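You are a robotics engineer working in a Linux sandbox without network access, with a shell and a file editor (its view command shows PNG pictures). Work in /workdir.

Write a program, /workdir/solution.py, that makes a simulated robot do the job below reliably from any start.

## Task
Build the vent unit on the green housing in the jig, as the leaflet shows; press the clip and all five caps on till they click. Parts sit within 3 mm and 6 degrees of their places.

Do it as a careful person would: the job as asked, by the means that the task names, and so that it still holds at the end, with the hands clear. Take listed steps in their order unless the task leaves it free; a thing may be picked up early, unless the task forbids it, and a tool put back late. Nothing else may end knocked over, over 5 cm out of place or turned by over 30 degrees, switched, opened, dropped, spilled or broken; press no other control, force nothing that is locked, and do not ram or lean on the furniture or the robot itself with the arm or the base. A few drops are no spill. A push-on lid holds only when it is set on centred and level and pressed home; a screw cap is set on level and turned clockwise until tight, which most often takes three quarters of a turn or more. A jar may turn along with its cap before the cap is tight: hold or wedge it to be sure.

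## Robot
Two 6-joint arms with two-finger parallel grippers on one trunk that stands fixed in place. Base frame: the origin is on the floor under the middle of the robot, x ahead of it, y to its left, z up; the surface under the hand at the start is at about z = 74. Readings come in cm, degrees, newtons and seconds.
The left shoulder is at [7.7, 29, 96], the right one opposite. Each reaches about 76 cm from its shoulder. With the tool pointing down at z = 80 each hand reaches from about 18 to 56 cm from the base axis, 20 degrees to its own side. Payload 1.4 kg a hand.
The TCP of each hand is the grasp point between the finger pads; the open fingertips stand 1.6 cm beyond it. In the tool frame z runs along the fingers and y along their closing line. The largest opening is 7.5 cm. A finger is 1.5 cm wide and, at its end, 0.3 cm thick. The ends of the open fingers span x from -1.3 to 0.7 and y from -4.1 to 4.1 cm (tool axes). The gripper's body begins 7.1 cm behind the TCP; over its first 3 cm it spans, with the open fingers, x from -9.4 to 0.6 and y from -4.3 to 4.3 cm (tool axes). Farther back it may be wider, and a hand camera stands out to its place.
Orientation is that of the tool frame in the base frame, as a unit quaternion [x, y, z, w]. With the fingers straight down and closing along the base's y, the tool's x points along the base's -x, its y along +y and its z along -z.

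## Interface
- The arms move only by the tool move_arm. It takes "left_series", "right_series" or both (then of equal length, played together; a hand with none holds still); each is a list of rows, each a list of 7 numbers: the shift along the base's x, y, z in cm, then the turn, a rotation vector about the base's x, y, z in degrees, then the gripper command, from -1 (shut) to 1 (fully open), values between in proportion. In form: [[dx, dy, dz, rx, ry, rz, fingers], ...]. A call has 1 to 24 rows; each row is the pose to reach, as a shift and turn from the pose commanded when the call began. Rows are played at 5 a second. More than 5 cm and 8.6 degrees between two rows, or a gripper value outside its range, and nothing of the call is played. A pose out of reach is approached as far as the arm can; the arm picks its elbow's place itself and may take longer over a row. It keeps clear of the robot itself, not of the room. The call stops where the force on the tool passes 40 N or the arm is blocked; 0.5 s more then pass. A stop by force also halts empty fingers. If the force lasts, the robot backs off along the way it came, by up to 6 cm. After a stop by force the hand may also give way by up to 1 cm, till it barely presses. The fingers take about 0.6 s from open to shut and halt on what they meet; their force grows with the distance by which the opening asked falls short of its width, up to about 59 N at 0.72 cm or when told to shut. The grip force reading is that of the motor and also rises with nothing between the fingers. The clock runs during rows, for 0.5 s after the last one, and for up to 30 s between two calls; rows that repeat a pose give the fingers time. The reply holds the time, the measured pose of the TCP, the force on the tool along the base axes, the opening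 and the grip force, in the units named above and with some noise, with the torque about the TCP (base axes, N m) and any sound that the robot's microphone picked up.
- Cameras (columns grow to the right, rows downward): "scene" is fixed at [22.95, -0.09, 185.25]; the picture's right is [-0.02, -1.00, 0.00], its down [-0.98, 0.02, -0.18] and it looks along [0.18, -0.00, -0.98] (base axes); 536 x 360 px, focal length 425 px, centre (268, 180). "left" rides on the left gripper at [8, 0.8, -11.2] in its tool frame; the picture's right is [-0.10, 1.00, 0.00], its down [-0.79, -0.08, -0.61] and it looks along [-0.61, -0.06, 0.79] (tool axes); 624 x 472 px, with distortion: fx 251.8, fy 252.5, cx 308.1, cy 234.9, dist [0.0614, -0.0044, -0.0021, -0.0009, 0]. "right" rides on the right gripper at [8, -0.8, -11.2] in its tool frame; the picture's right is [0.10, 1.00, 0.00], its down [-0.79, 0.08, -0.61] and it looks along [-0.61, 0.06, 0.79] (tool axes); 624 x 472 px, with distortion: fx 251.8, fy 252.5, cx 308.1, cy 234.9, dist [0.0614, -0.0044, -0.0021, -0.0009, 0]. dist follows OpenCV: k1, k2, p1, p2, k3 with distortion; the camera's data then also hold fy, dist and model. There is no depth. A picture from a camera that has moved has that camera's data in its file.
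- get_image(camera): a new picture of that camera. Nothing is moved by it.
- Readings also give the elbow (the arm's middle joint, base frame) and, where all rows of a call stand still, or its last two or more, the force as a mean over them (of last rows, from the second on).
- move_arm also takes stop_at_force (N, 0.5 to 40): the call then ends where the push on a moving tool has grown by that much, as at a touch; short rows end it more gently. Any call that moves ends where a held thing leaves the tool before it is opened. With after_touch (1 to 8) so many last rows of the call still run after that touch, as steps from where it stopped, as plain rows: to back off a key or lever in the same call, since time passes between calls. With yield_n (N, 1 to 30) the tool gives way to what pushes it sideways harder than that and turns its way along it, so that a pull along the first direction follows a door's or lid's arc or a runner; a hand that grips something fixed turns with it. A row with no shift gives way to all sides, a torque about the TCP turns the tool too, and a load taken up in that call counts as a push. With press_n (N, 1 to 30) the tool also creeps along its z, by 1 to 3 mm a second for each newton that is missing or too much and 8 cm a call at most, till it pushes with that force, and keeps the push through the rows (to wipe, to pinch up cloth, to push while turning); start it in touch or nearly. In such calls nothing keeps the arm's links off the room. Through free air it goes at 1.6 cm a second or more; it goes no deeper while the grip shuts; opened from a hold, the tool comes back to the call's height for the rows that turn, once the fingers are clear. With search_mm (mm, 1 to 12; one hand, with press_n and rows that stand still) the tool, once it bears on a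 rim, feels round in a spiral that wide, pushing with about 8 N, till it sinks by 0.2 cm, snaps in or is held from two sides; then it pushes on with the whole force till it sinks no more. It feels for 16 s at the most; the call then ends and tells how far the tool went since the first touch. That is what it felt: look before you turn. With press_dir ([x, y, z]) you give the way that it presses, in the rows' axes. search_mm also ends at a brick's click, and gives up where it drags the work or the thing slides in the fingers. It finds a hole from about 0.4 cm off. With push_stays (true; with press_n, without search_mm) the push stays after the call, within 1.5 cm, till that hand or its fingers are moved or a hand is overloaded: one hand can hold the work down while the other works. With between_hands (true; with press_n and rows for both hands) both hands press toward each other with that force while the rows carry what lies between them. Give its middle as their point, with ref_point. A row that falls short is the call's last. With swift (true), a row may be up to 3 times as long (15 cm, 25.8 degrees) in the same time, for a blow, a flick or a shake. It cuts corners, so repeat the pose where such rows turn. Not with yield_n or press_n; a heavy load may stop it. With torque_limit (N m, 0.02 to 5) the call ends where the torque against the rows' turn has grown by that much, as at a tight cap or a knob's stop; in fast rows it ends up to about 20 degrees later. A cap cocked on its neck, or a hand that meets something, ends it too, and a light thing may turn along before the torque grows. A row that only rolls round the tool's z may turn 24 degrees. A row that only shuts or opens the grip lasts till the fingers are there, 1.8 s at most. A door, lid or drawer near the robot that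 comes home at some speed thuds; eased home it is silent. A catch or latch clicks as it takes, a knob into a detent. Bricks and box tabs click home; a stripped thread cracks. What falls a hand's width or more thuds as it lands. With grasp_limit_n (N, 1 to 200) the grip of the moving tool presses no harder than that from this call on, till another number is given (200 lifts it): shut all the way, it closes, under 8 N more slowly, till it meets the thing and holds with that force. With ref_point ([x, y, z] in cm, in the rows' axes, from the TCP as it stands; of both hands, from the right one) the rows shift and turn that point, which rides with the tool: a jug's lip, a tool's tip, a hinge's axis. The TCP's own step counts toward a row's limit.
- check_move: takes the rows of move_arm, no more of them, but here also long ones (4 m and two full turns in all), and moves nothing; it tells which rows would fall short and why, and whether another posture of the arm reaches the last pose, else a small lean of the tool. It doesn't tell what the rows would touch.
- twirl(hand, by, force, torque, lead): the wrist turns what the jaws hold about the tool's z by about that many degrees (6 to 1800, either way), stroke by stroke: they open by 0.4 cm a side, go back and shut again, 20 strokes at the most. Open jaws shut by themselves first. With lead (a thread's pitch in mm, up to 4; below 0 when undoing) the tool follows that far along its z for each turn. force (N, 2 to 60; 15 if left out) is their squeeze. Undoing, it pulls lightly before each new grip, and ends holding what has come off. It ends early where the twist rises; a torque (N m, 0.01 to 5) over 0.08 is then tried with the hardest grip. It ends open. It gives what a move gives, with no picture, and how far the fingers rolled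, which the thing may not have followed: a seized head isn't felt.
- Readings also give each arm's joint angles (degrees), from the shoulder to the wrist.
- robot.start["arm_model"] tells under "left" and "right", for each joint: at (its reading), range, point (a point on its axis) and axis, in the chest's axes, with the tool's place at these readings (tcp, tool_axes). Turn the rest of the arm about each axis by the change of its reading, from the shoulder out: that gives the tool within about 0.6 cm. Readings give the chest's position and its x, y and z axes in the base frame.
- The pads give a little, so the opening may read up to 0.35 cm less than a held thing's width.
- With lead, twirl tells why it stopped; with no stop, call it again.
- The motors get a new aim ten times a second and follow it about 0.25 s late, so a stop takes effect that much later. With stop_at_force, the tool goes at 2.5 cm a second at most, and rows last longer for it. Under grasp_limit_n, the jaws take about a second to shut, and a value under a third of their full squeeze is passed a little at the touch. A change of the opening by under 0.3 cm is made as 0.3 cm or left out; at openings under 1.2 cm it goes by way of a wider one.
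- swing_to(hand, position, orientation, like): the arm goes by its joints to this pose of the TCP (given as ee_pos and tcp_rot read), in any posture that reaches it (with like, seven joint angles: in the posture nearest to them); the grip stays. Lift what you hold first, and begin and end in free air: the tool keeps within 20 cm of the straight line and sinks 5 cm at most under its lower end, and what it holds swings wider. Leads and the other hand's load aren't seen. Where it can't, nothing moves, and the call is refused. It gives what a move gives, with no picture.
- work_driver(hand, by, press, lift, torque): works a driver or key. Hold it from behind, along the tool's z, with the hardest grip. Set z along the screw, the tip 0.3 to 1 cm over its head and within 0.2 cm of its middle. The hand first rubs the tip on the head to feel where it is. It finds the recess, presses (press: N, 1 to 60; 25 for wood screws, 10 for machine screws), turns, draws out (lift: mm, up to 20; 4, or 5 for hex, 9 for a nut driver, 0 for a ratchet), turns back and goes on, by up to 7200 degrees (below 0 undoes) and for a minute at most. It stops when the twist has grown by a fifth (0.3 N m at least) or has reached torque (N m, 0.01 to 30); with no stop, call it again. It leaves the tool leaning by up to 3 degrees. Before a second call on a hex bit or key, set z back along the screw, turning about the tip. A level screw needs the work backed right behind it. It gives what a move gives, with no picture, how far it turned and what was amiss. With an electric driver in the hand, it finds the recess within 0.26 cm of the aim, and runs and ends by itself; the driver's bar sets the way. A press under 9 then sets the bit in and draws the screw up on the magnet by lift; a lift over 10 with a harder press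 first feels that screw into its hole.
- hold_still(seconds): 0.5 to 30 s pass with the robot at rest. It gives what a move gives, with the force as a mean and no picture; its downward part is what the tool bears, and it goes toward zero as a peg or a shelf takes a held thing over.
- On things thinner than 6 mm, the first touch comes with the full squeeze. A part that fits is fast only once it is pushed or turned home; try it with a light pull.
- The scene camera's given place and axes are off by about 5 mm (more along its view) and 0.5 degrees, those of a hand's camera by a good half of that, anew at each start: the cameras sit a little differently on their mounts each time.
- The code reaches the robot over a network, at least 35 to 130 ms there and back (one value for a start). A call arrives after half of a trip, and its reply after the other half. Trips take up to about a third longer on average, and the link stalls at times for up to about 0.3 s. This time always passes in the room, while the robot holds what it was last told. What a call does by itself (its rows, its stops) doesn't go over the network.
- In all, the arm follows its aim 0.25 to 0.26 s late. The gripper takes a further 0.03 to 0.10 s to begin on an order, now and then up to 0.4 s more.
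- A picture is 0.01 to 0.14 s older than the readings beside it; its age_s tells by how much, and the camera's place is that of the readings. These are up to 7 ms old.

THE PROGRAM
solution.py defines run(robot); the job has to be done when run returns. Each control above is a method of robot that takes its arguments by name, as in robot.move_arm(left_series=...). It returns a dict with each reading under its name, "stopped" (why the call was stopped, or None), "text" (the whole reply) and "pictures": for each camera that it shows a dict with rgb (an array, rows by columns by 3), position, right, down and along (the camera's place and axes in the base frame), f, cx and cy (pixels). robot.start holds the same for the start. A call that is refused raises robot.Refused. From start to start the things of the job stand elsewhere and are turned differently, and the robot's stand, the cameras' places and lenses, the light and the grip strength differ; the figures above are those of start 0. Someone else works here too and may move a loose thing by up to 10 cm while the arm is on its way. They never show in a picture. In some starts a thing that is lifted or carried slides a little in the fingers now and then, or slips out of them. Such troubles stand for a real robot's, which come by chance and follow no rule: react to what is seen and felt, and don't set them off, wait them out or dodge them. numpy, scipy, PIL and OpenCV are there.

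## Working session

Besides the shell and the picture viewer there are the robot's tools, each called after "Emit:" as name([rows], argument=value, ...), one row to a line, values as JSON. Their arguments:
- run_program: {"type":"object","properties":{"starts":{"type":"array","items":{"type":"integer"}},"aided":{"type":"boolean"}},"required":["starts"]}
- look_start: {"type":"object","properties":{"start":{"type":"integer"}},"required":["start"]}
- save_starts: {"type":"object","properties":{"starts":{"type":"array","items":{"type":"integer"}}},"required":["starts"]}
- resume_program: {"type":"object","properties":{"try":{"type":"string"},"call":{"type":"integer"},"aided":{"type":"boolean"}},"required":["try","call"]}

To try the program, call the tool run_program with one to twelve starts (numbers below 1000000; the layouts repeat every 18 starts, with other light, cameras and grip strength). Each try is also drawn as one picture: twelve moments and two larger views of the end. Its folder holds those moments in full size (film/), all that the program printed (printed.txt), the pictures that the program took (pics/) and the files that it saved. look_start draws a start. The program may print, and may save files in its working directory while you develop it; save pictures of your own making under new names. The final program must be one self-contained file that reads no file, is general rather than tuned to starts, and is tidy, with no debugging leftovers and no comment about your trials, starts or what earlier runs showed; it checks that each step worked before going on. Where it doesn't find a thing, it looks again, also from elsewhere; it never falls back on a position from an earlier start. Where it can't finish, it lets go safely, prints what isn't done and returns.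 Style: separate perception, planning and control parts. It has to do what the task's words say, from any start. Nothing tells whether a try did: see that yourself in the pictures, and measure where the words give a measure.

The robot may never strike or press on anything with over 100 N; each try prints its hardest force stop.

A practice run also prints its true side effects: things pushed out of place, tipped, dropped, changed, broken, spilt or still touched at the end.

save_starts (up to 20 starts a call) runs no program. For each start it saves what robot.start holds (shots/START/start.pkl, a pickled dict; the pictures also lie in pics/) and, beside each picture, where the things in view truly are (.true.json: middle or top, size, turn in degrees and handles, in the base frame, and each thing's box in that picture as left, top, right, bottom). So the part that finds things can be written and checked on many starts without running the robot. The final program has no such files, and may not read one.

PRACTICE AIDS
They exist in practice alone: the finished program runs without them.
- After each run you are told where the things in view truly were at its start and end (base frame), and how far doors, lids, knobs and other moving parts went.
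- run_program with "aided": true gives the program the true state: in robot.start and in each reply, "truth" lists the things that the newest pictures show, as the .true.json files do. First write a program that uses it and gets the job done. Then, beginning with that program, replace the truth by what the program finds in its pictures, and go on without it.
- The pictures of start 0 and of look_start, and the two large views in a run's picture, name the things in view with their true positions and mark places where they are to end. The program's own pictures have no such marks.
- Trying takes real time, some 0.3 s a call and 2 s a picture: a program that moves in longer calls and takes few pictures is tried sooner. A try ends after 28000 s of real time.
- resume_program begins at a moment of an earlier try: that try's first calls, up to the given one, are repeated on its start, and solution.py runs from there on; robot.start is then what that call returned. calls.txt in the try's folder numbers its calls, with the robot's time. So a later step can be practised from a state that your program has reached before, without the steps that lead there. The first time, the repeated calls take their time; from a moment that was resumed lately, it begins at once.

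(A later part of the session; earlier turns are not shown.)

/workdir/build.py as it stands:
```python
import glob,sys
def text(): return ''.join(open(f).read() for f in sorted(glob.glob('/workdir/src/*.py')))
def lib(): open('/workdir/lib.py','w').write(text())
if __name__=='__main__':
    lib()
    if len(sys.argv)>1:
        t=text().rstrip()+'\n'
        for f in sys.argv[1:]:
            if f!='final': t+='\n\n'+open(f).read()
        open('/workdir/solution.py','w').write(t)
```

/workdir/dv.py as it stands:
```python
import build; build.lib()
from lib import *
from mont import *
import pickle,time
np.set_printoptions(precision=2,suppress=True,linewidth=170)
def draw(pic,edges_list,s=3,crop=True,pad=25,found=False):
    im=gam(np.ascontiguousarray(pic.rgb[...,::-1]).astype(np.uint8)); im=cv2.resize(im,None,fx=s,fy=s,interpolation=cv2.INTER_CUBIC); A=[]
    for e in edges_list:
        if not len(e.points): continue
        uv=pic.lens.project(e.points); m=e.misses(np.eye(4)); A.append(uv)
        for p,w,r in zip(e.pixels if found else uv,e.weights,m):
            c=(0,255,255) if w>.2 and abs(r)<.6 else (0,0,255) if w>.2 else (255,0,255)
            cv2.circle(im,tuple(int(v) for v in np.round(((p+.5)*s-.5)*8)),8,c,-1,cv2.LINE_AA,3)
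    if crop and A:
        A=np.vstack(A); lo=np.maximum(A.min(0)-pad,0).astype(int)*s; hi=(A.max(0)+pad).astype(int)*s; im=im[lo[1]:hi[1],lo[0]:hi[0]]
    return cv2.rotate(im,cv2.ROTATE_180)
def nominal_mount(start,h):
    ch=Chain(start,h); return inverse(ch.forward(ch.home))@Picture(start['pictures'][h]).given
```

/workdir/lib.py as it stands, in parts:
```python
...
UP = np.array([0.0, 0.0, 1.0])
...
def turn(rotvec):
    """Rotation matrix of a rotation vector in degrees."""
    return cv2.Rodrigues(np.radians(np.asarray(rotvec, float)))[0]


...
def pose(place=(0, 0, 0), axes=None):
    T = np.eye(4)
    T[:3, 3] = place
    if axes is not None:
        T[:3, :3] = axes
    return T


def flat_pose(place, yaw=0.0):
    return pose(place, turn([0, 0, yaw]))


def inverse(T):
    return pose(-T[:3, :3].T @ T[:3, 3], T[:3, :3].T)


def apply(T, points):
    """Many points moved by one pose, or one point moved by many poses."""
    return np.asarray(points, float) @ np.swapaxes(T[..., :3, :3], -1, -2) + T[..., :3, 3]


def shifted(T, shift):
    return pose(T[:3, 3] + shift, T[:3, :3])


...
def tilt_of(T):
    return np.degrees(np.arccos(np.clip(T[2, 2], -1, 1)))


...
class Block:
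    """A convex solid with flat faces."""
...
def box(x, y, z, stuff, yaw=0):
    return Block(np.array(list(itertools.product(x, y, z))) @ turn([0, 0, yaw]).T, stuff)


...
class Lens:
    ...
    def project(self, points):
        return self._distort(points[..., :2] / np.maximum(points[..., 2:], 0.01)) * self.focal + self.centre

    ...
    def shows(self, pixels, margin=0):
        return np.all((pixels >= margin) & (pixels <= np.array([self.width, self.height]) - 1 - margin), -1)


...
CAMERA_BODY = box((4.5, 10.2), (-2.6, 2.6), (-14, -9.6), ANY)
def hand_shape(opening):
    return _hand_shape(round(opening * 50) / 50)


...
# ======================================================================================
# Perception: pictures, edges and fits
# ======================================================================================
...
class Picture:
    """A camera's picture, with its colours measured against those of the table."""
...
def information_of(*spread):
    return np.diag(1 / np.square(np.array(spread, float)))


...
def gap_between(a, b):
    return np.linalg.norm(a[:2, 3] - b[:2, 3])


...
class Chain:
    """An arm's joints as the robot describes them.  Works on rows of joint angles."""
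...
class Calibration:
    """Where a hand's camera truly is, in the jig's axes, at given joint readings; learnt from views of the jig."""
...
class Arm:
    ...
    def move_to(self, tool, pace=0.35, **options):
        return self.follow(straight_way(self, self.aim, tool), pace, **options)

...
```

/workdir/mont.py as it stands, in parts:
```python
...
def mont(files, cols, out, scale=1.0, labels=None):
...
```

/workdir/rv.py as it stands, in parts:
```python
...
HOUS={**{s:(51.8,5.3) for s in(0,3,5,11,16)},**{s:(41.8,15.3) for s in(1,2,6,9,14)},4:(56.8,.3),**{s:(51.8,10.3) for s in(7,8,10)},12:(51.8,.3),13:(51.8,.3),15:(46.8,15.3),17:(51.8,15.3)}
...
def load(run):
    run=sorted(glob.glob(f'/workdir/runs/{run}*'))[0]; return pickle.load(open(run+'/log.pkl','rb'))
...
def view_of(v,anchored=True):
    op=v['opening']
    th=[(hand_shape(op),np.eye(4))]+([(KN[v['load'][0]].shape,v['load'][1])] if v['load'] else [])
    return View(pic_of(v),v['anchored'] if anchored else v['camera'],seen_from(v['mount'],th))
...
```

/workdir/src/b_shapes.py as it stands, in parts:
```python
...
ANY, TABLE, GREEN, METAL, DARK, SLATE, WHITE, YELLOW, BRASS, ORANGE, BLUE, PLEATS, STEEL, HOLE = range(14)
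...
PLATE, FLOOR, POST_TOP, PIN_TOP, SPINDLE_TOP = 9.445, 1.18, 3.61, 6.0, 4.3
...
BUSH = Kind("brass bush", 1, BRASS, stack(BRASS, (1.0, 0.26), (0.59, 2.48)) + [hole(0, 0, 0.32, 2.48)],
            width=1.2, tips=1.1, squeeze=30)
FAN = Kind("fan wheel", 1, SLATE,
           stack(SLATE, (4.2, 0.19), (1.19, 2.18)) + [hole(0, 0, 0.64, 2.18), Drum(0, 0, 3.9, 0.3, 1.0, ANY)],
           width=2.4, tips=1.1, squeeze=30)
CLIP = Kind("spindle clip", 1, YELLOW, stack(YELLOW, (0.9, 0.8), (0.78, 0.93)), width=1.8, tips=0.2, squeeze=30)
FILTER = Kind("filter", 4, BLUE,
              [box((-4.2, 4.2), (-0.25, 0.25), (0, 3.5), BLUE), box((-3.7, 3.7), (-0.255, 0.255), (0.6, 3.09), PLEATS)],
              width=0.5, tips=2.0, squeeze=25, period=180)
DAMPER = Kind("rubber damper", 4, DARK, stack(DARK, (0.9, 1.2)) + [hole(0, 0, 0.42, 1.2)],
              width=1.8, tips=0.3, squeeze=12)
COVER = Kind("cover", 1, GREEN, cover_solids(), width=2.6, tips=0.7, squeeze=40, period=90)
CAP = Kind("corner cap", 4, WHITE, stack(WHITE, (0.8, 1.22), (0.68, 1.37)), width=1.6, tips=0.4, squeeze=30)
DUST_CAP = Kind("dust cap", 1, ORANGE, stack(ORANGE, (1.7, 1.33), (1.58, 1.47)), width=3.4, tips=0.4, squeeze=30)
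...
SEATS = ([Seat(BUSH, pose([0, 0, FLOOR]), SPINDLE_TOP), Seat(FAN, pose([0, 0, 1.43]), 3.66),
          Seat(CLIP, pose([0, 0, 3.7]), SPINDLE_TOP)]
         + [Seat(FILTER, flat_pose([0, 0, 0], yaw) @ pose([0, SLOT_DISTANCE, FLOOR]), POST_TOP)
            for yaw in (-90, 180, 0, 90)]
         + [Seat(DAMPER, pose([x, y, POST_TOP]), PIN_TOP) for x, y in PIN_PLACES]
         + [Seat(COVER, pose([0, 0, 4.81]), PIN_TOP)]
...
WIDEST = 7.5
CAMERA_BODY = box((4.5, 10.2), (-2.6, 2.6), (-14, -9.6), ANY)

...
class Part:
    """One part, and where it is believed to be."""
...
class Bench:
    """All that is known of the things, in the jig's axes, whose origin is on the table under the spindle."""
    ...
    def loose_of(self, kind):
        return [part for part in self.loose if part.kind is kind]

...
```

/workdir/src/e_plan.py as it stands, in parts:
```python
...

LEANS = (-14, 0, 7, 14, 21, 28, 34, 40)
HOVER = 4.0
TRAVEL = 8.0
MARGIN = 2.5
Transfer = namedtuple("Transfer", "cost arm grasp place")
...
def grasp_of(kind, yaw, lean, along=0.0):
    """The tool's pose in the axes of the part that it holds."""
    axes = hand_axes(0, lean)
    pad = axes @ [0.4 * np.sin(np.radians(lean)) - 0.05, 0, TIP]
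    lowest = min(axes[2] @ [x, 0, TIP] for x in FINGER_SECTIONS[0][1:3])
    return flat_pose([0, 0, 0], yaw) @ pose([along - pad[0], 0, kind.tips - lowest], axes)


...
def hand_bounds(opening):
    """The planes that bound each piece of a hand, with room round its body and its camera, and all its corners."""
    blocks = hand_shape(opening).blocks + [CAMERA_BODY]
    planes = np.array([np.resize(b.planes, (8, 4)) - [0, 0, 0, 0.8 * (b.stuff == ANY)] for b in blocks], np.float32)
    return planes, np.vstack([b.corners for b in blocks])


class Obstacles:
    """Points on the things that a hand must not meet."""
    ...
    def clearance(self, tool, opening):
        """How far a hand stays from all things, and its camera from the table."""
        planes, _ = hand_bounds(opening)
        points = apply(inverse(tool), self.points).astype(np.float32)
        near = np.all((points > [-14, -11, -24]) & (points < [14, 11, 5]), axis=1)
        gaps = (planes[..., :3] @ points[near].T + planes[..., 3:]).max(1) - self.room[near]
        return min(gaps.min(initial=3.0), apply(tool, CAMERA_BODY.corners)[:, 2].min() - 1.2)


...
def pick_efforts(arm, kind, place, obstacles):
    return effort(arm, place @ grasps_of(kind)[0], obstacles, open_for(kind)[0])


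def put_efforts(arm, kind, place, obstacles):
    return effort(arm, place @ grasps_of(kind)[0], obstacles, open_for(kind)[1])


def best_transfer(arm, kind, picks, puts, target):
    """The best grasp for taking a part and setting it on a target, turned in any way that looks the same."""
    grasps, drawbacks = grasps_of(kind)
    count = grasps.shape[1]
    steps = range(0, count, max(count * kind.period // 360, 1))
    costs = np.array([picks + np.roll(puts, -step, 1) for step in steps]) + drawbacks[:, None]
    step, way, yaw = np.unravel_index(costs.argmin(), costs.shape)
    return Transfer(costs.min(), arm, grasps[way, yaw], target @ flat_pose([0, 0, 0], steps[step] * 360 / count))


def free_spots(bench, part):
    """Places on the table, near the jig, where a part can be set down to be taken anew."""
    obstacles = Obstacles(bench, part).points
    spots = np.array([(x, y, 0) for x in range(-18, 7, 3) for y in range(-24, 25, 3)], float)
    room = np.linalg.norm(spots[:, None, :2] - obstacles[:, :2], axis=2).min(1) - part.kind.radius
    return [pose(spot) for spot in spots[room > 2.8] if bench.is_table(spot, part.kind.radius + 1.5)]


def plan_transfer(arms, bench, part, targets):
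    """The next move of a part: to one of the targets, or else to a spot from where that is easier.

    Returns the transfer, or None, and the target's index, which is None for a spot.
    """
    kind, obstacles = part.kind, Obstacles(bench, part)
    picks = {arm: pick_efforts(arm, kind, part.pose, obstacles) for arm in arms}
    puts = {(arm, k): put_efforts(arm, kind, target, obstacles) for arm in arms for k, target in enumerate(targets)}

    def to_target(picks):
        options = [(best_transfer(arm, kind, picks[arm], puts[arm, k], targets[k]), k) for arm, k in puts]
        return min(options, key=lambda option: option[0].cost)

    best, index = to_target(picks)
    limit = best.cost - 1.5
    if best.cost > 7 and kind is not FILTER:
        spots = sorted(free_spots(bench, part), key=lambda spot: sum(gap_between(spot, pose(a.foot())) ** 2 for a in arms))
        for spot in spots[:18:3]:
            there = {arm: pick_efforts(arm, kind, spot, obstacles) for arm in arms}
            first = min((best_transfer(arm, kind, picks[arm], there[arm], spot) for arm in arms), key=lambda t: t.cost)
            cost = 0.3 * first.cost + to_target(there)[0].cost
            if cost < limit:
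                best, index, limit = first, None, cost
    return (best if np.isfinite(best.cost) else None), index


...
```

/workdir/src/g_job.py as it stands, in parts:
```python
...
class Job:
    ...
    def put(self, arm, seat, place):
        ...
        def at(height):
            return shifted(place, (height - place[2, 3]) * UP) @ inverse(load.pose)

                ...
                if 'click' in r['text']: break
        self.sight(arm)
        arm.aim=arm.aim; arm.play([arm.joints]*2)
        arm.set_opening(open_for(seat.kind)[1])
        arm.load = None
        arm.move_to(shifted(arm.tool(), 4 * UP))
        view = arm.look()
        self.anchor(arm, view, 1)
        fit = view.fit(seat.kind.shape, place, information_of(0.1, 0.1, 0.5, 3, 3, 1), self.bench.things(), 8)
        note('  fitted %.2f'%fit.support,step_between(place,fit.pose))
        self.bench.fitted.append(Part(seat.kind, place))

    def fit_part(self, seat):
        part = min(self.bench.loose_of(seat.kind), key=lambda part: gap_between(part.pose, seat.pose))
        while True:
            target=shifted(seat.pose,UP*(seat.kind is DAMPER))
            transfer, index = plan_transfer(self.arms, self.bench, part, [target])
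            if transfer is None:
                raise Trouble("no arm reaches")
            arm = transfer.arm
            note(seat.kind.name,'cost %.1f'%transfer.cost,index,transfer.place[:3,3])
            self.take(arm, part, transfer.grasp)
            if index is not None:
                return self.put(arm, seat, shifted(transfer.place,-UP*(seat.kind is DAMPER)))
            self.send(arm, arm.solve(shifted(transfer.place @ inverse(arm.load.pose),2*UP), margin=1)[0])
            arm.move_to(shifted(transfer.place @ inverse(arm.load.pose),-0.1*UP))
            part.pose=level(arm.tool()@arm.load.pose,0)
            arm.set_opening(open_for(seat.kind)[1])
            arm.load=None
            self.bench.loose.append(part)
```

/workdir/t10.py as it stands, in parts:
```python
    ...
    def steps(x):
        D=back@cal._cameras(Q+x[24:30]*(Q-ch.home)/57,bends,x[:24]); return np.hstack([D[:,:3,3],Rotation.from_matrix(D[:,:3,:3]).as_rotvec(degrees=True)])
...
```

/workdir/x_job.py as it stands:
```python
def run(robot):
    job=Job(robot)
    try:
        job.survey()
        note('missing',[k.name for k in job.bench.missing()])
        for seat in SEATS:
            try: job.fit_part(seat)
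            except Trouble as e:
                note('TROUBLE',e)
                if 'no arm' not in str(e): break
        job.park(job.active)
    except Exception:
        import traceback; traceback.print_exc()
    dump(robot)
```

Emit:
run_program(starts=[0], aided=true)

```text
start 0: the program ran to its end; ended at 127 s after 65 calls; force stops 0; side effects: none; picture: runs/011_start0/film.png
truly, at the start (base frame, cm): brass bush middle [35.5, 9.0, 75.2], turned 87.0 degrees; fan wheel middle [65.0, -15.2, 75.1], turned 89.0 degrees; pleated filter middle [60.8, 38.0, 76.9], turned 0.0 degrees; rubber damper middle [52.8, -20.4, 74.6], turned -59.0 degrees; pleated filter middle [60.8, 33.5, 76.9], turned 0.0 degrees; rubber damper middle [43.9, -9.7, 74.6], turned -68.0 degrees; pleated filter middle [60.8, 29.0, 76.9], turned 0.0 degrees; rubber damper middle [38.4, -28.3, 74.6], turned -94.0 degrees; pleated filter middle [60.8, 24.5, 76.9], turned 0.0 degrees; rubber damper middle [33.5, -29.6, 74.6], turned 98.0 degrees; slotted vent cover middle [42.5, 35.9, 75.0], turned -126.0 degrees; spindle clip middle [65.6, 4.6, 74.5], turned 120.0 degrees; corner cap middle [36.4, 3.7, 74.7], turned 148.0 degrees; corner cap middle [48.3, -46.4, 74.7], turned 6.0 degrees; corner cap middle [47.6, -21.4, 74.7], turned -20.0 degrees; corner cap middle [48.6, -12.1, 74.7], turned 91.0 degrees
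truly, at the end (base frame, cm): brass bush middle [35.5, 9.0, 75.2], turned 87.0 degrees; fan wheel middle [65.0, -15.2, 75.1], turned 89.0 degrees; pleated filter middle [60.8, 38.0, 76.9], turned 0.0 degrees; rubber damper middle [52.8, -20.4, 74.6], turned -59.0 degrees; pleated filter middle [60.8, 33.5, 76.9], turned 0.0 degrees; rubber damper middle [43.9, -9.7, 74.6], turned -68.0 degrees; pleated filter middle [60.8, 29.0, 76.9], turned 0.0 degrees; rubber damper middle [38.4, -28.3, 74.6], turned -94.0 degrees; pleated filter middle [60.8, 24.5, 76.9], turned 0.0 degrees; rubber damper middle [33.5, -29.6, 74.6], turned 98.0 degrees; slotted vent cover middle [42.5, 35.9, 75.0], turned -126.0 degrees; spindle clip middle [65.6, 4.6, 74.5], turned 120.0 degrees; corner cap middle [36.4, 3.7, 74.7], turned 148.0 degrees; corner cap middle [48.3, -46.4, 74.7], turned 6.0 degrees; corner cap middle [47.6, -21.4, 74.7], turned -20.0 degrees; corner cap middle [48.6, -12.1, 74.7], turned 91.0 degrees
45 2.4/1.4/0 1.9/0.8/0 1.4/0.3/-0 1.3/0.2/3 1.2/0.1/4
55 1.0/2.4/0 0.5/1.9/-1 0.1/1.5/-1 -0.5/0.8/0 -0.9/0.5/0 -1.3/0.2/1 -1.4/0.2/3 -1.5/0.1/5
65 1.0/5.0/1 0.5/4.5/0 0.0/4.0/1 -0.5/3.4/-0 -1.0/3.0/-0 -1.1/2.8/4 -1.2/2.8/8 -1.2/2.7/11
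75 1.0/7.4/-1 0.5/6.8/0 -0.0/6.3/1 -0.5/5.8/-0 -0.7/5.7/4 -0.7/5.6/9 -0.8/5.6/13
```

```bash
cd /workdir; python3 - <<'E'
from rv import *
D=load('011'); ims=[]
for v in D['views'][-3:]:
    V=view_of(v); T,m=v['other']; im=gam(V.picture.rgb[...,::-1].astype(np.uint8).copy(),.6,1.1); im=cv2.resize(im,None,fx=2,fy=2,interpolation=cv2.INTER_CUBIC)
    for b in hand_shape(7.5).blocks+[CAMERA_BODY]:
        for a,c,_ in b.edges:
            uv=V.picture.lens.project(apply(inverse(V.camera)@T,np.linspace(a,c,8)))*2+.5
            cv2.polylines(im,[uv.round().astype(np.int32)],False,(0,255,255) if b is CAMERA_BODY else (255,255,0),1)
    ims.append(cv2.rotate(im,cv2.ROTATE_180))
mont(ims+[cv2.resize(cv2.imread('runs/011_start0/film.png'),(1248,944))],2,'v/m.png',.65)
E
ls runs/011_start0/film
```

```text
00_0s.png
01_14s.png
02_28s.png
03_34s.png
04_46s.png
05_59s.png
06_71s.png
07_83s.png
08_94s.png
09_100s.png
10_116s.png
11_127s.png
```

View /workdir/v/m.png

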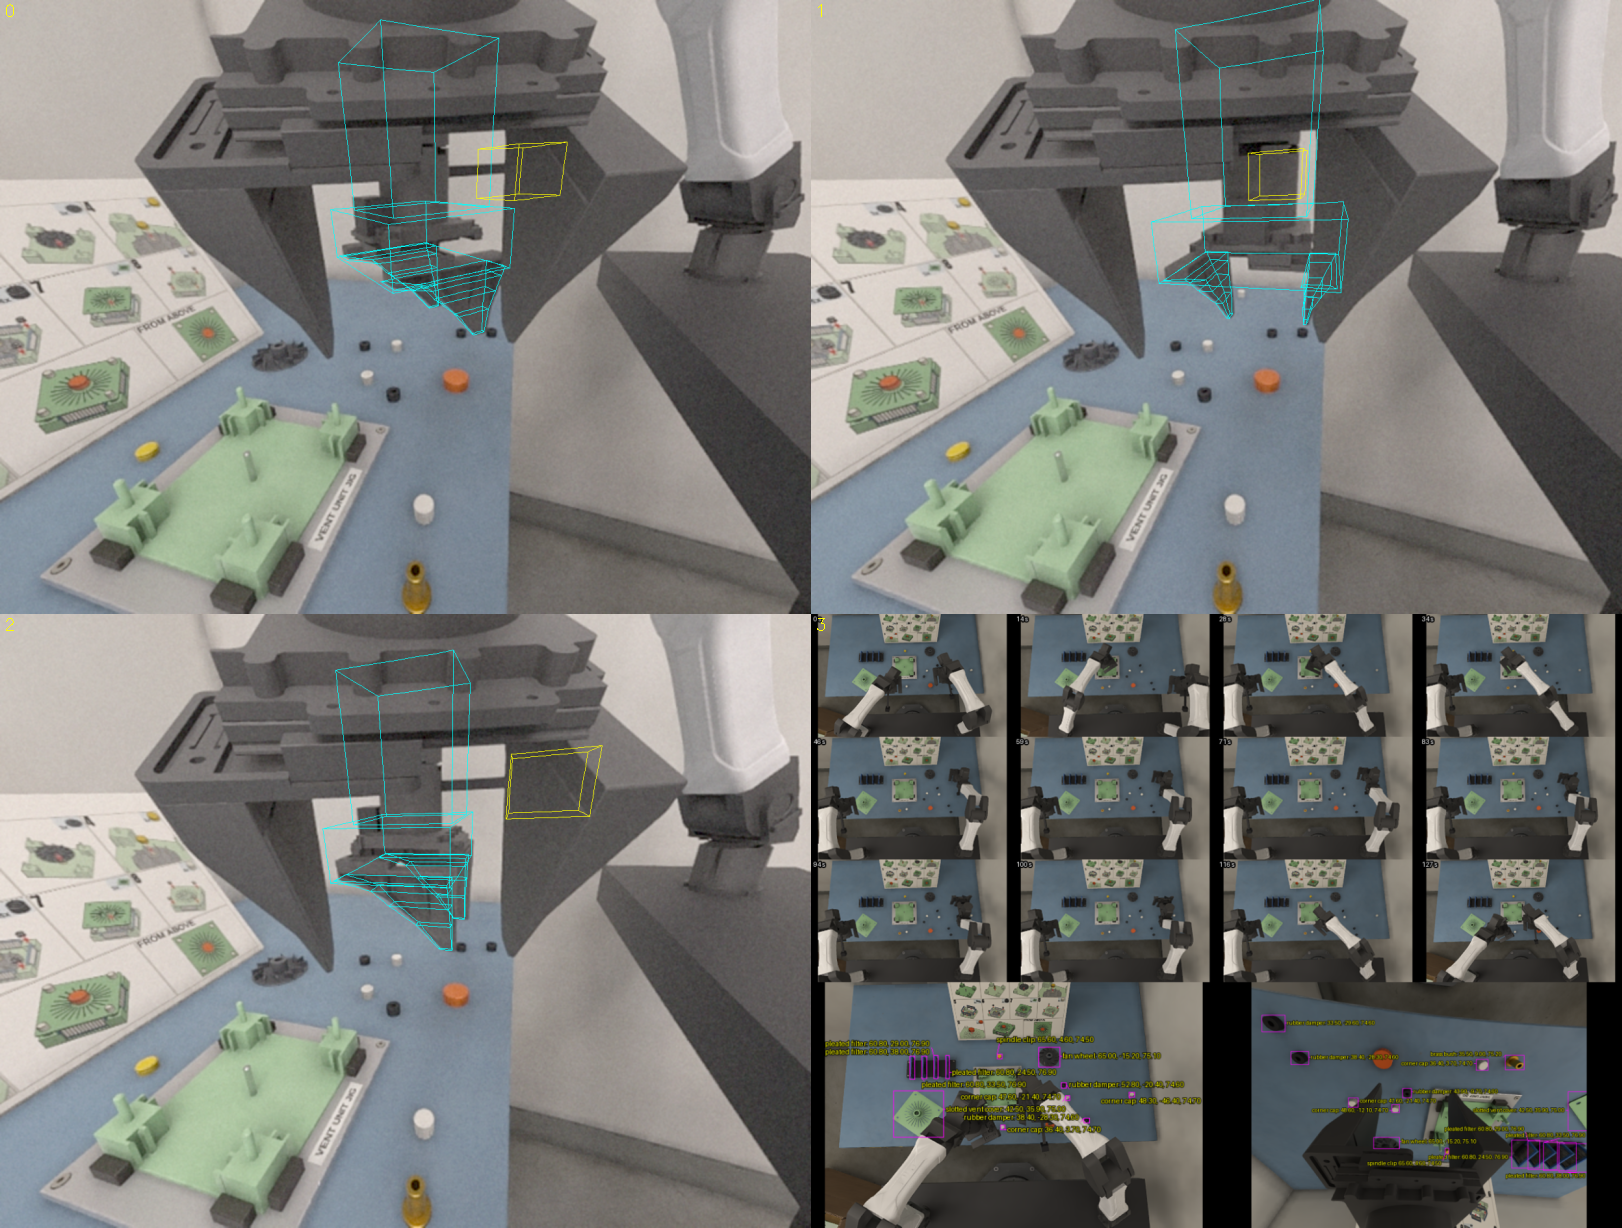

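```bash
cd /workdir; python3 - <<'E'
from rv import *
ims=[]
for s in range(18):
    st=pickle.load(open(f'shots/{s}/start.pkl','rb')); P=Picture(st['pictures']['scene'])
    for h in('left','right'):
        C=Picture(st['pictures'][h]).given; p=apply(inverse(P.given),C[:3,3]); uv=P.lens.project(p)
        if not P.lens.shows(uv,12): continue
        r=int(P.lens.focal[0]*9/p[2]); k=250/(2*r)
        M=np.array([[k,0,125-k*uv[0]],[0,k,125-k*uv[1]]]); im=cv2.warpAffine(gam(P.rgb[...,::-1].astype(np.uint8).copy(),.55,1.2),M,(250,250),flags=cv2.INTER_CUBIC)
        cv2.circle(im,(125,125),2,(0,255,255),-1); cv2.putText(im,'%.0f'%p[2],(200,240),0,.5,(0,255,255))
        ims.append((p[2],im))
ims.sort(key=lambda x:x[0]); mont([i for _,i in ims[:18]],6,'v/m.png',1)
E
```

```text
(no output)
```

View /workdir/v/m.png

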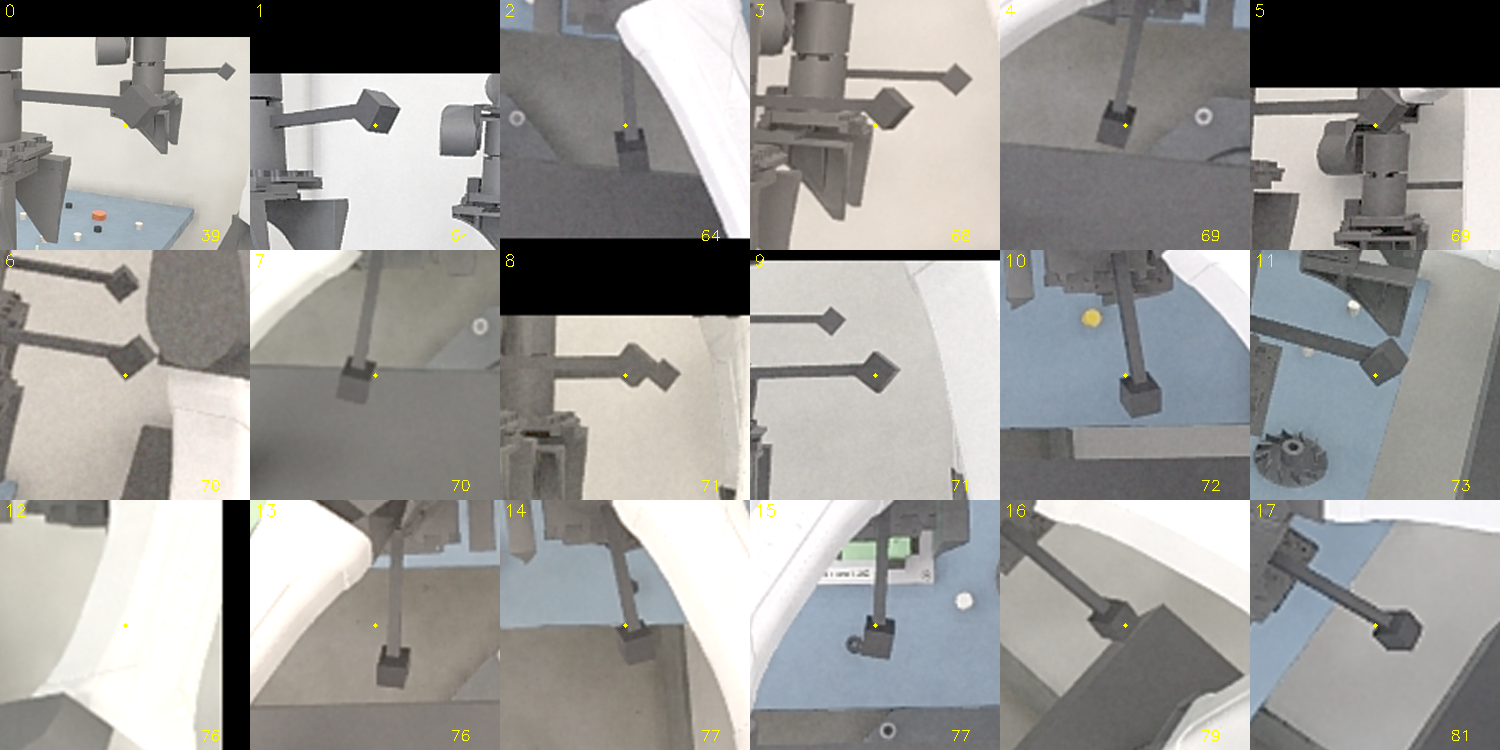

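```bash
cd /workdir; python3 - <<'E'
s=open('/workdir/src/b_shapes.py').read()
s=s.replace('''CAMERA_BODY = box((4.5, 10.2), (-2.6, 2.6), (-14, -9.6), ANY)''','''CAMERA_BODY = Block([(x, y, z) for y in (-2, 2) for x, z in
                     ((8.85, -10.55), (10.1, -12.3), (8.45, -13.6), (0, -12.6), (0, -11.5))], ANY)''')
open('/workdir/src/b_shapes.py','w').write(s)
s=open('/workdir/src/e_plan.py').read()
s=s.replace("LEANS = (-14, 0, 7, 14, 21, 28, 34, 40)\nHOVER = 4.0\n","LEANS = (-14, 0, 7, 14, 21, 27, 32, 37, 42, 46, 50, 54)\n")
s=s.replace("0.4 * np.sin(np.radians(lean))","0.6 * np.sin(np.radians(lean))")
s=s.replace("0.8 * (b.stuff == ANY)","0.5 * (b.stuff == ANY)").replace("[:, 2].min() - 1.2)","[:, 2].min() - 0.2)")
s=s.replace('''def free_spots(''','''def approaches_to(seat):
    """Poses at which a part can be let go for a seat, and what speaks against each.

    A damper slides the last bit down its pin.  A filter may go in tilted, and then drops into its slot.
    """
    if seat.kind is DAMPER:
        return [(seat.pose, 0.0), (shifted(seat.pose, 0.5 * UP), 1.0), (shifted(seat.pose, UP), 1.5)]
    if seat.kind is not FILTER:
        return [(seat.pose, 0.0)]
    options = [(seat.pose, 0.0)]
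    for tilt in (-5, 5, -10, 10, -14, 14, -18, 18):
        depth = min(0.17 / np.tan(np.radians(abs(tilt))), 1.6)
        mouth = seat.pose @ pose((seat.entry - FLOOR - depth / 2) * UP, turn([tilt, 0, 0]))
        options.append((mouth @ pose(-depth / 2 * UP), 1 + (tilt / 7) ** 2))
    return options


def free_spots(''')
s=s.replace('''def plan_transfer(arms, bench, part, targets):
    """The next move of a part: to one of the targets, or else to a spot from where that is easier.

    Returns the transfer, or None, and the target's index, which is None for a spot.
    """
    kind, obstacles = part.kind, Obstacles(bench, part)
    picks = {arm: pick_efforts(arm, kind, part.pose, obstacles) for arm in arms}
    puts = {(arm, k): put_efforts(arm, kind, target, obstacles) for arm in arms for k, target in enumerate(targets)}

    def to_target(picks):
        options = [(best_transfer(arm, kind, picks[arm], puts[arm, k], targets[k]), k) for arm, k in puts]
        return min(options, key=lambda option: option[0].cost)

    best, index = to_target(picks)
    limit = best.cost - 1.5
''','''def plan_transfer(arms, bench, part, seat):
    """The next move of a part: to its seat, or else to a spot from where that is easier.

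    Returns the transfer, or None, and whether it goes to the seat.
    """
    kind, obstacles = part.kind, Obstacles(bench, part)
    picks = {arm: pick_efforts(arm, kind, part.pose, obstacles) for arm in arms}
    puts = [(arm, put_efforts(arm, kind, target, obstacles) + drawback, target)
            for arm in arms for target, drawback in approaches_to(seat)]

    def to_seat(picks):
        return min((best_transfer(arm, kind, picks[arm], *put) for arm, *put in puts), key=lambda t: t.cost)

    best, direct = to_seat(picks), True
    limit = best.cost - 1.5
''')
s=s.replace('''            cost = 0.3 * first.cost + to_target(there)[0].cost
            if cost < limit:
                best, index, limit = first, None, cost
    return (best if np.isfinite(best.cost) else None), index''','''            cost = 0.3 * first.cost + to_seat(there).cost
            if cost < limit:
                best, direct, limit = first, False, cost
    return (best if np.isfinite(best.cost) else None), direct''')
s=s.replace('''    return Transfer(costs.min(), arm, grasps[way, yaw], target @ flat_pose([0, 0, 0], steps[step] * 360 / count))''','''    return Transfer(costs.min(), arm, grasps[way, yaw], target @ flat_pose([0, 0, 0], steps[step] * 360 / count))''')
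open('/workdir/src/e_plan.py','w').write(s)
E
cat > t14.py <<'E'
from rv import *
import json
class FakeArm(Arm):
    def __init__(s,st,side,H):
        s.side=side; s.chain=Chain(st,side); s.mount=nominal_mount(st,side); s.calibration=Calibration(s.chain,pose([-H[0],-H[1],-74]),s.mount); s.correction=np.eye(4); s.joints=s.aim=s.chain.home; s.opening=7.5; s.load=None
nm={'brass bush':BUSH,'fan wheel':FAN,'pleated filter':FILTER,'rubber damper':DAMPER,'slotted vent cover':COVER,'spindle clip':CLIP,'corner cap':CAP,'dust cap':DUST_CAP}
for s in map(int,sys.argv[1:]):
    st=pickle.load(open(f'shots/{s}/start.pkl','rb')); H=HOUS[s]; B=Bench(); B.rack=pose([9,25.95,0])
    B.loose=[Part(nm[t['name']],flat_pose([t['centre'][0]-H[0],t['centre'][1]-H[1],1.2 if 'filter' in t['name'] else 0],t['yaw'])) for t in json.load(open(f'shots/{s}/pics/000_scene.true.json'))['things']]
    B.off_table=np.array([(-21,y) for y in range(-60,60)])
    arms=[FakeArm(st,h,H) for h in('left','right')]; o=[]; t=time.time()
    for seat in SEATS:
        if not B.loose_of(seat.kind): continue
        part=min(B.loose_of(seat.kind), key=lambda part: gap_between(part.pose, seat.pose))
        for k in range(3):
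            tr,i=plan_transfer(arms,B,part,seat)
            if tr is None: o.append('NONE-%s%s'%(seat.kind.name.split()[-1],part.pose[:2,3].round())); break
            o.append('%s%s%.0f/%.0f%s'%(seat.kind.name.split()[-1][:3],tr.arm.side[0].upper(),180-tilt_of(tr.grasp),tr.cost,'>' if not i else 't%.0f'%tilt_of(tr.place) if tilt_of(tr.place)>1 else '+%.1f'%(tr.place-seat.pose)[2,3] if (tr.place-seat.pose)[2,3]>.1 else ''))
            if i: break
            part.pose=tr.place
        B.loose.remove(part); B.fitted.append(Part(seat.kind,seat.pose))
    print(s,' '.join(o),'%.0fs'%(time.time()-t),flush=True)
E
python3 t14.py 0 1 2 3 4 5 6 7 8 > v/a.txt & python3 t14.py 9 10 11 12 13 14 15 16 17 > v/b.txt; wait; cat v/a.txt v/b.txt
```

```text
0 busL14/2 wheR32/5 cliL37/6> cliL14/3 filL27/7t5 filL21/3 filL14/3 filL14/4 damR7/4 damR27/5 damR27/5 damR0/1> damL21/4+0.5 covL14/2 capR7/2 capR27/4 capR27/4 capR0/1> capL21/3 13s
1 busL0/1 wheR27/4 cliL0/2 filL0/2 filL0/2 filL0/2 filL7/2 damL0/2 damR27/5 damR27/5 damR0/1> damL0/3 covL0/1 capL7/4 capL0/1 capL14/2 capL7/2 8s
2 busL0/1 wheL21/3 cliL14/3 filL0/2 filL0/2 filL0/2 filL7/2 damL0/2 damL7/3 damR27/5 damR0/1> damL0/3 covL0/1 capL0/2 capR27/4 capR27/4 capR7/1> capL0/1 11s
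3 busR27/4 wheR27/4 cliR27/5 filL27/7t5 filL21/3 filL14/3 filL14/4 damL7/3+0.5 damR37/6> damL0/3 damR27/5 damR14/2> damL21/4+0.5 covL14/2 capR7/2 capR27/4 capR27/4 capR0/1> capL21/3 12s
4 busL27/4 wheR27/4 cliR27/5 filL37/14t14 filL37/7 filL27/4 filL27/5 damR14/4 damR27/5 damR32/6 damR0/1> damL32/6+0.5 covL27/4 capR14/2 capR46/8> capL14/2 capR32/5 capR7/1> capL32/5 12s
5 busR27/4 wheL14/2 cliR27/5 filL27/7t5 filL21/3 filL14/3 filL14/4 damR7/4 damR27/5 damR27/5 damR0/1> damL21/4+0.5 covL14/2 capR7/2 capL0/2 capR27/4 capL37/6 9s
6 busL21/3 wheL0/1 cliR27/5 filL0/2 filL0/2 filL0/2 filL7/2 damL7/2+0.5 damL7/3 damR27/5 damL14/4 covL0/1 capL0/2 capL14/3 capL21/4 capR0/1> capL0/1 9s
7 busL7/2 wheR32/5 cliR32/6 filL21/6t5 filL14/3 filL14/3 filL21/4 damL7/3+0.5 damL0/3 damR32/7 damR27/4> damL14/4 covL7/2 capL7/2 capL21/3 capL32/5 capL32/5 9s
8 busL7/2 wheR32/5 cliL21/4 filL21/6t5 filL14/3 filL14/3 filL21/4 damL7/3+0.5 damL7/3 damR32/7 damR0/1> damL14/4 covL7/2 capL7/2 capL7/2 capL27/4 capR21/3> capL14/3 11s
9 busR27/4 wheR27/4 cliR27/5 filL0/2 filL0/2 filL0/2 filL7/2 damL0/2 damL14/4 damR42/7> damL0/3 damL27/5 covL0/1 capL0/2 capL0/1 capR27/4 capL27/4 10s
10 busL7/2 wheR32/5 cliL14/3 filL21/6t5 filL14/3 filL14/3 filL21/4 damL7/3+0.5 damL7/3 damR32/7 damR14/2> damL14/4 covL7/2 capR14/3 capL32/5 capR37/6 capR0/1> capL14/3 11s
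11 busL14/2 wheR37/6 cliL14/3 filL27/7t5 filL21/3 filL14/3 filL14/4 damR14/4 damR27/5 damR27/5 damR14/2> damL21/4+0.5 covL14/2 capR7/2 capL7/2 capR27/4 capR37/5> capL21/3 11s
12 busR21/3 wheR21/3 cliL32/6 filL27/8t10 filL27/5 filL14/3 filL14/3 damR0/3 damR21/4 damR21/5 damR0/1> damL21/5 covL21/3 capR14/3 capR21/3 capR27/4 capR37/6 9s
13 busR21/3 wheR27/4 cliL21/5 filL27/8t10 filL27/5 filL14/3 filL14/3 damR0/3 damR21/4 damR21/5 damR0/1> damL21/5 covL21/3 capR7/2 capL7/2 capR27/4 capR37/6 9s
14 busR27/4 wheL14/2 cliR27/5 filL0/2 filL0/2 filL0/2 filL7/2 damL0/2 damL0/3 damR27/5 damR0/1> damL0/3 covL0/1 capL0/2 capL0/2 capR27/4 capL14/2 9s
15 busL0/1 wheL0/1 cliR32/6 filL7/3 filL7/2 filL7/2 filL14/3 damL7/3+0.5 damL32/6+0.5 damR32/6+0.5 damR37/5> damL0/3 covL0/1 capL0/2 capL27/4 capR32/5 capR0/1> capL7/2 11s
16 busL14/2 wheR27/4 cliR54/13> cliL14/3 filL27/7t5 filL21/3 filL14/3 filL14/4 damR7/4 damR27/5 damR27/5 damR0/1> damL21/4+0.5 covL14/2 capR14/2 capL21/4 capR27/4 capL21/3 11s
17 busR37/6 wheL37/6 cliR0/1> cliL7/3 filL14/6t5 filL14/3 filL21/3 filL21/4 damL0/3 damL7/3 damR21/3> damL21/5+1.0 damL32/6+0.5 covL7/1 capL7/2 capR42/7> capL0/1 capR0/1> capL21/3 capR0/1> capL14/2 15s
```

```bash
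cd /workdir; python3 - <<'E'
s=open('/workdir/src/g_job.py').read()
s=s.replace('''            target=shifted(seat.pose,UP*(seat.kind is DAMPER))
            transfer, index = plan_transfer(self.arms, self.bench, part, [target])
''','''            transfer, direct = plan_transfer(self.arms, self.bench, part, seat)
''')
s=s.replace('''transfer.cost,index,''','''transfer.cost,direct,''')
s=s.replace('''            if index is not None:
                return self.put(arm, seat, shifted(transfer.place,-UP*(seat.kind is DAMPER)))''','''            if direct:
                return self.put(arm, seat, transfer.place)''')
s=s.replace('''            return shifted(place, (height - place[2, 3]) * UP) @ inverse(load.pose)''','''            return place @ pose((height - place[2, 3]) * UP) @ inverse(load.pose)''')
s=s.replace('''        if seat.kind is DAMPER:
            arm.move_to(at(4.6),0.2)
        else:''','''        if place[2,3] > seat.pose[2,3]+0.1:
            arm.move_to(at(place[2,3]),0.2)
        else:''')
s=s.replace('''        fit = view.fit(seat.kind.shape, place, information_of(0.1''','''        place=seat.pose
        fit = view.fit(seat.kind.shape, place, information_of(0.1''')
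open('/workdir/src/g_job.py','w').write(s)
E
python3 build.py devlog.py x_job.py
```

```text
(no output)
```

Emit:
run_program(starts=[2], aided=true)

```text
start 2: the program ran to its end; ended at 721 s after 431 calls; force stops 0; side effects: none; picture: runs/012_start2/film.png
truly, at the start (base frame, cm): brass bush middle [35.5, 2.5, 75.2], turned 115.0 degrees; fan wheel middle [48.2, -4.7, 75.1], turned -178.0 degrees; pleated filter middle [50.8, 48.0, 76.9], turned 0.0 degrees; rubber damper middle [40.8, -17.5, 74.6], turned 46.0 degrees; pleated filter middle [50.8, 43.5, 76.9], turned 0.0 degrees; rubber damper middle [26.3, -15.0, 74.6], turned -62.0 degrees; pleated filter middle [50.8, 39.0, 76.9], turned 0.0 degrees; rubber damper middle [39.2, -27.7, 74.6], turned -15.0 degrees; pleated filter middle [50.8, 34.5, 76.9], turned 0.0 degrees; rubber damper middle [29.3, -3.1, 74.6], turned -69.0 degrees; slotted vent cover middle [34.4, 43.1, 75.0], turned -40.0 degrees; spindle clip middle [57.5, 15.6, 74.5], turned 48.0 degrees; corner cap middle [55.6, -34.7, 74.7], turned 149.0 degrees; corner cap middle [48.4, -28.2, 74.7], turned 64.0 degrees; corner cap middle [29.2, 2.4, 74.7], turned -79.0 degrees; corner cap middle [53.5, -21.3, 74.7], turned 142.0 degrees
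truly, at the end (base frame, cm): fan wheel middle [41.9, 15.2, 76.6], turned -157.0 degrees; pleated filter middle [34.5, 15.8, 75.9], turned -57.0 degrees; pleated filter middle [41.8, 21.6, 78.1], turned 0.0 degrees; rubber damper middle [31.5, 23.3, 74.9], turned -94.0 degrees; pleated filter middle [41.2, 9.0, 76.2], turned -53.0 degrees; pleated filter middle [48.2, 15.2, 76.9], turned -90.0 degrees; rubber damper middle [35.0, 9.8, 78.2], turned -44.0 degrees; slotted vent cover middle [41.8, 15.0, 81.0], turned -90.0 degrees; spindle clip middle [41.8, 15.2, 78.2], turned 34.0 degrees; corner cap middle [48.4, -28.2, 74.7], turned 64.0 degrees; corner cap middle [30.0, 2.6, 74.8], turned -110.0 degrees; corner cap middle [53.5, -21.3, 74.7], turned 142.0 degrees; dust cap middle [35.2, -12.4, 74.7], turned 28.0 degrees; vent housing middle [41.8, 15.2, 77.4], turned -90.0 degrees
```

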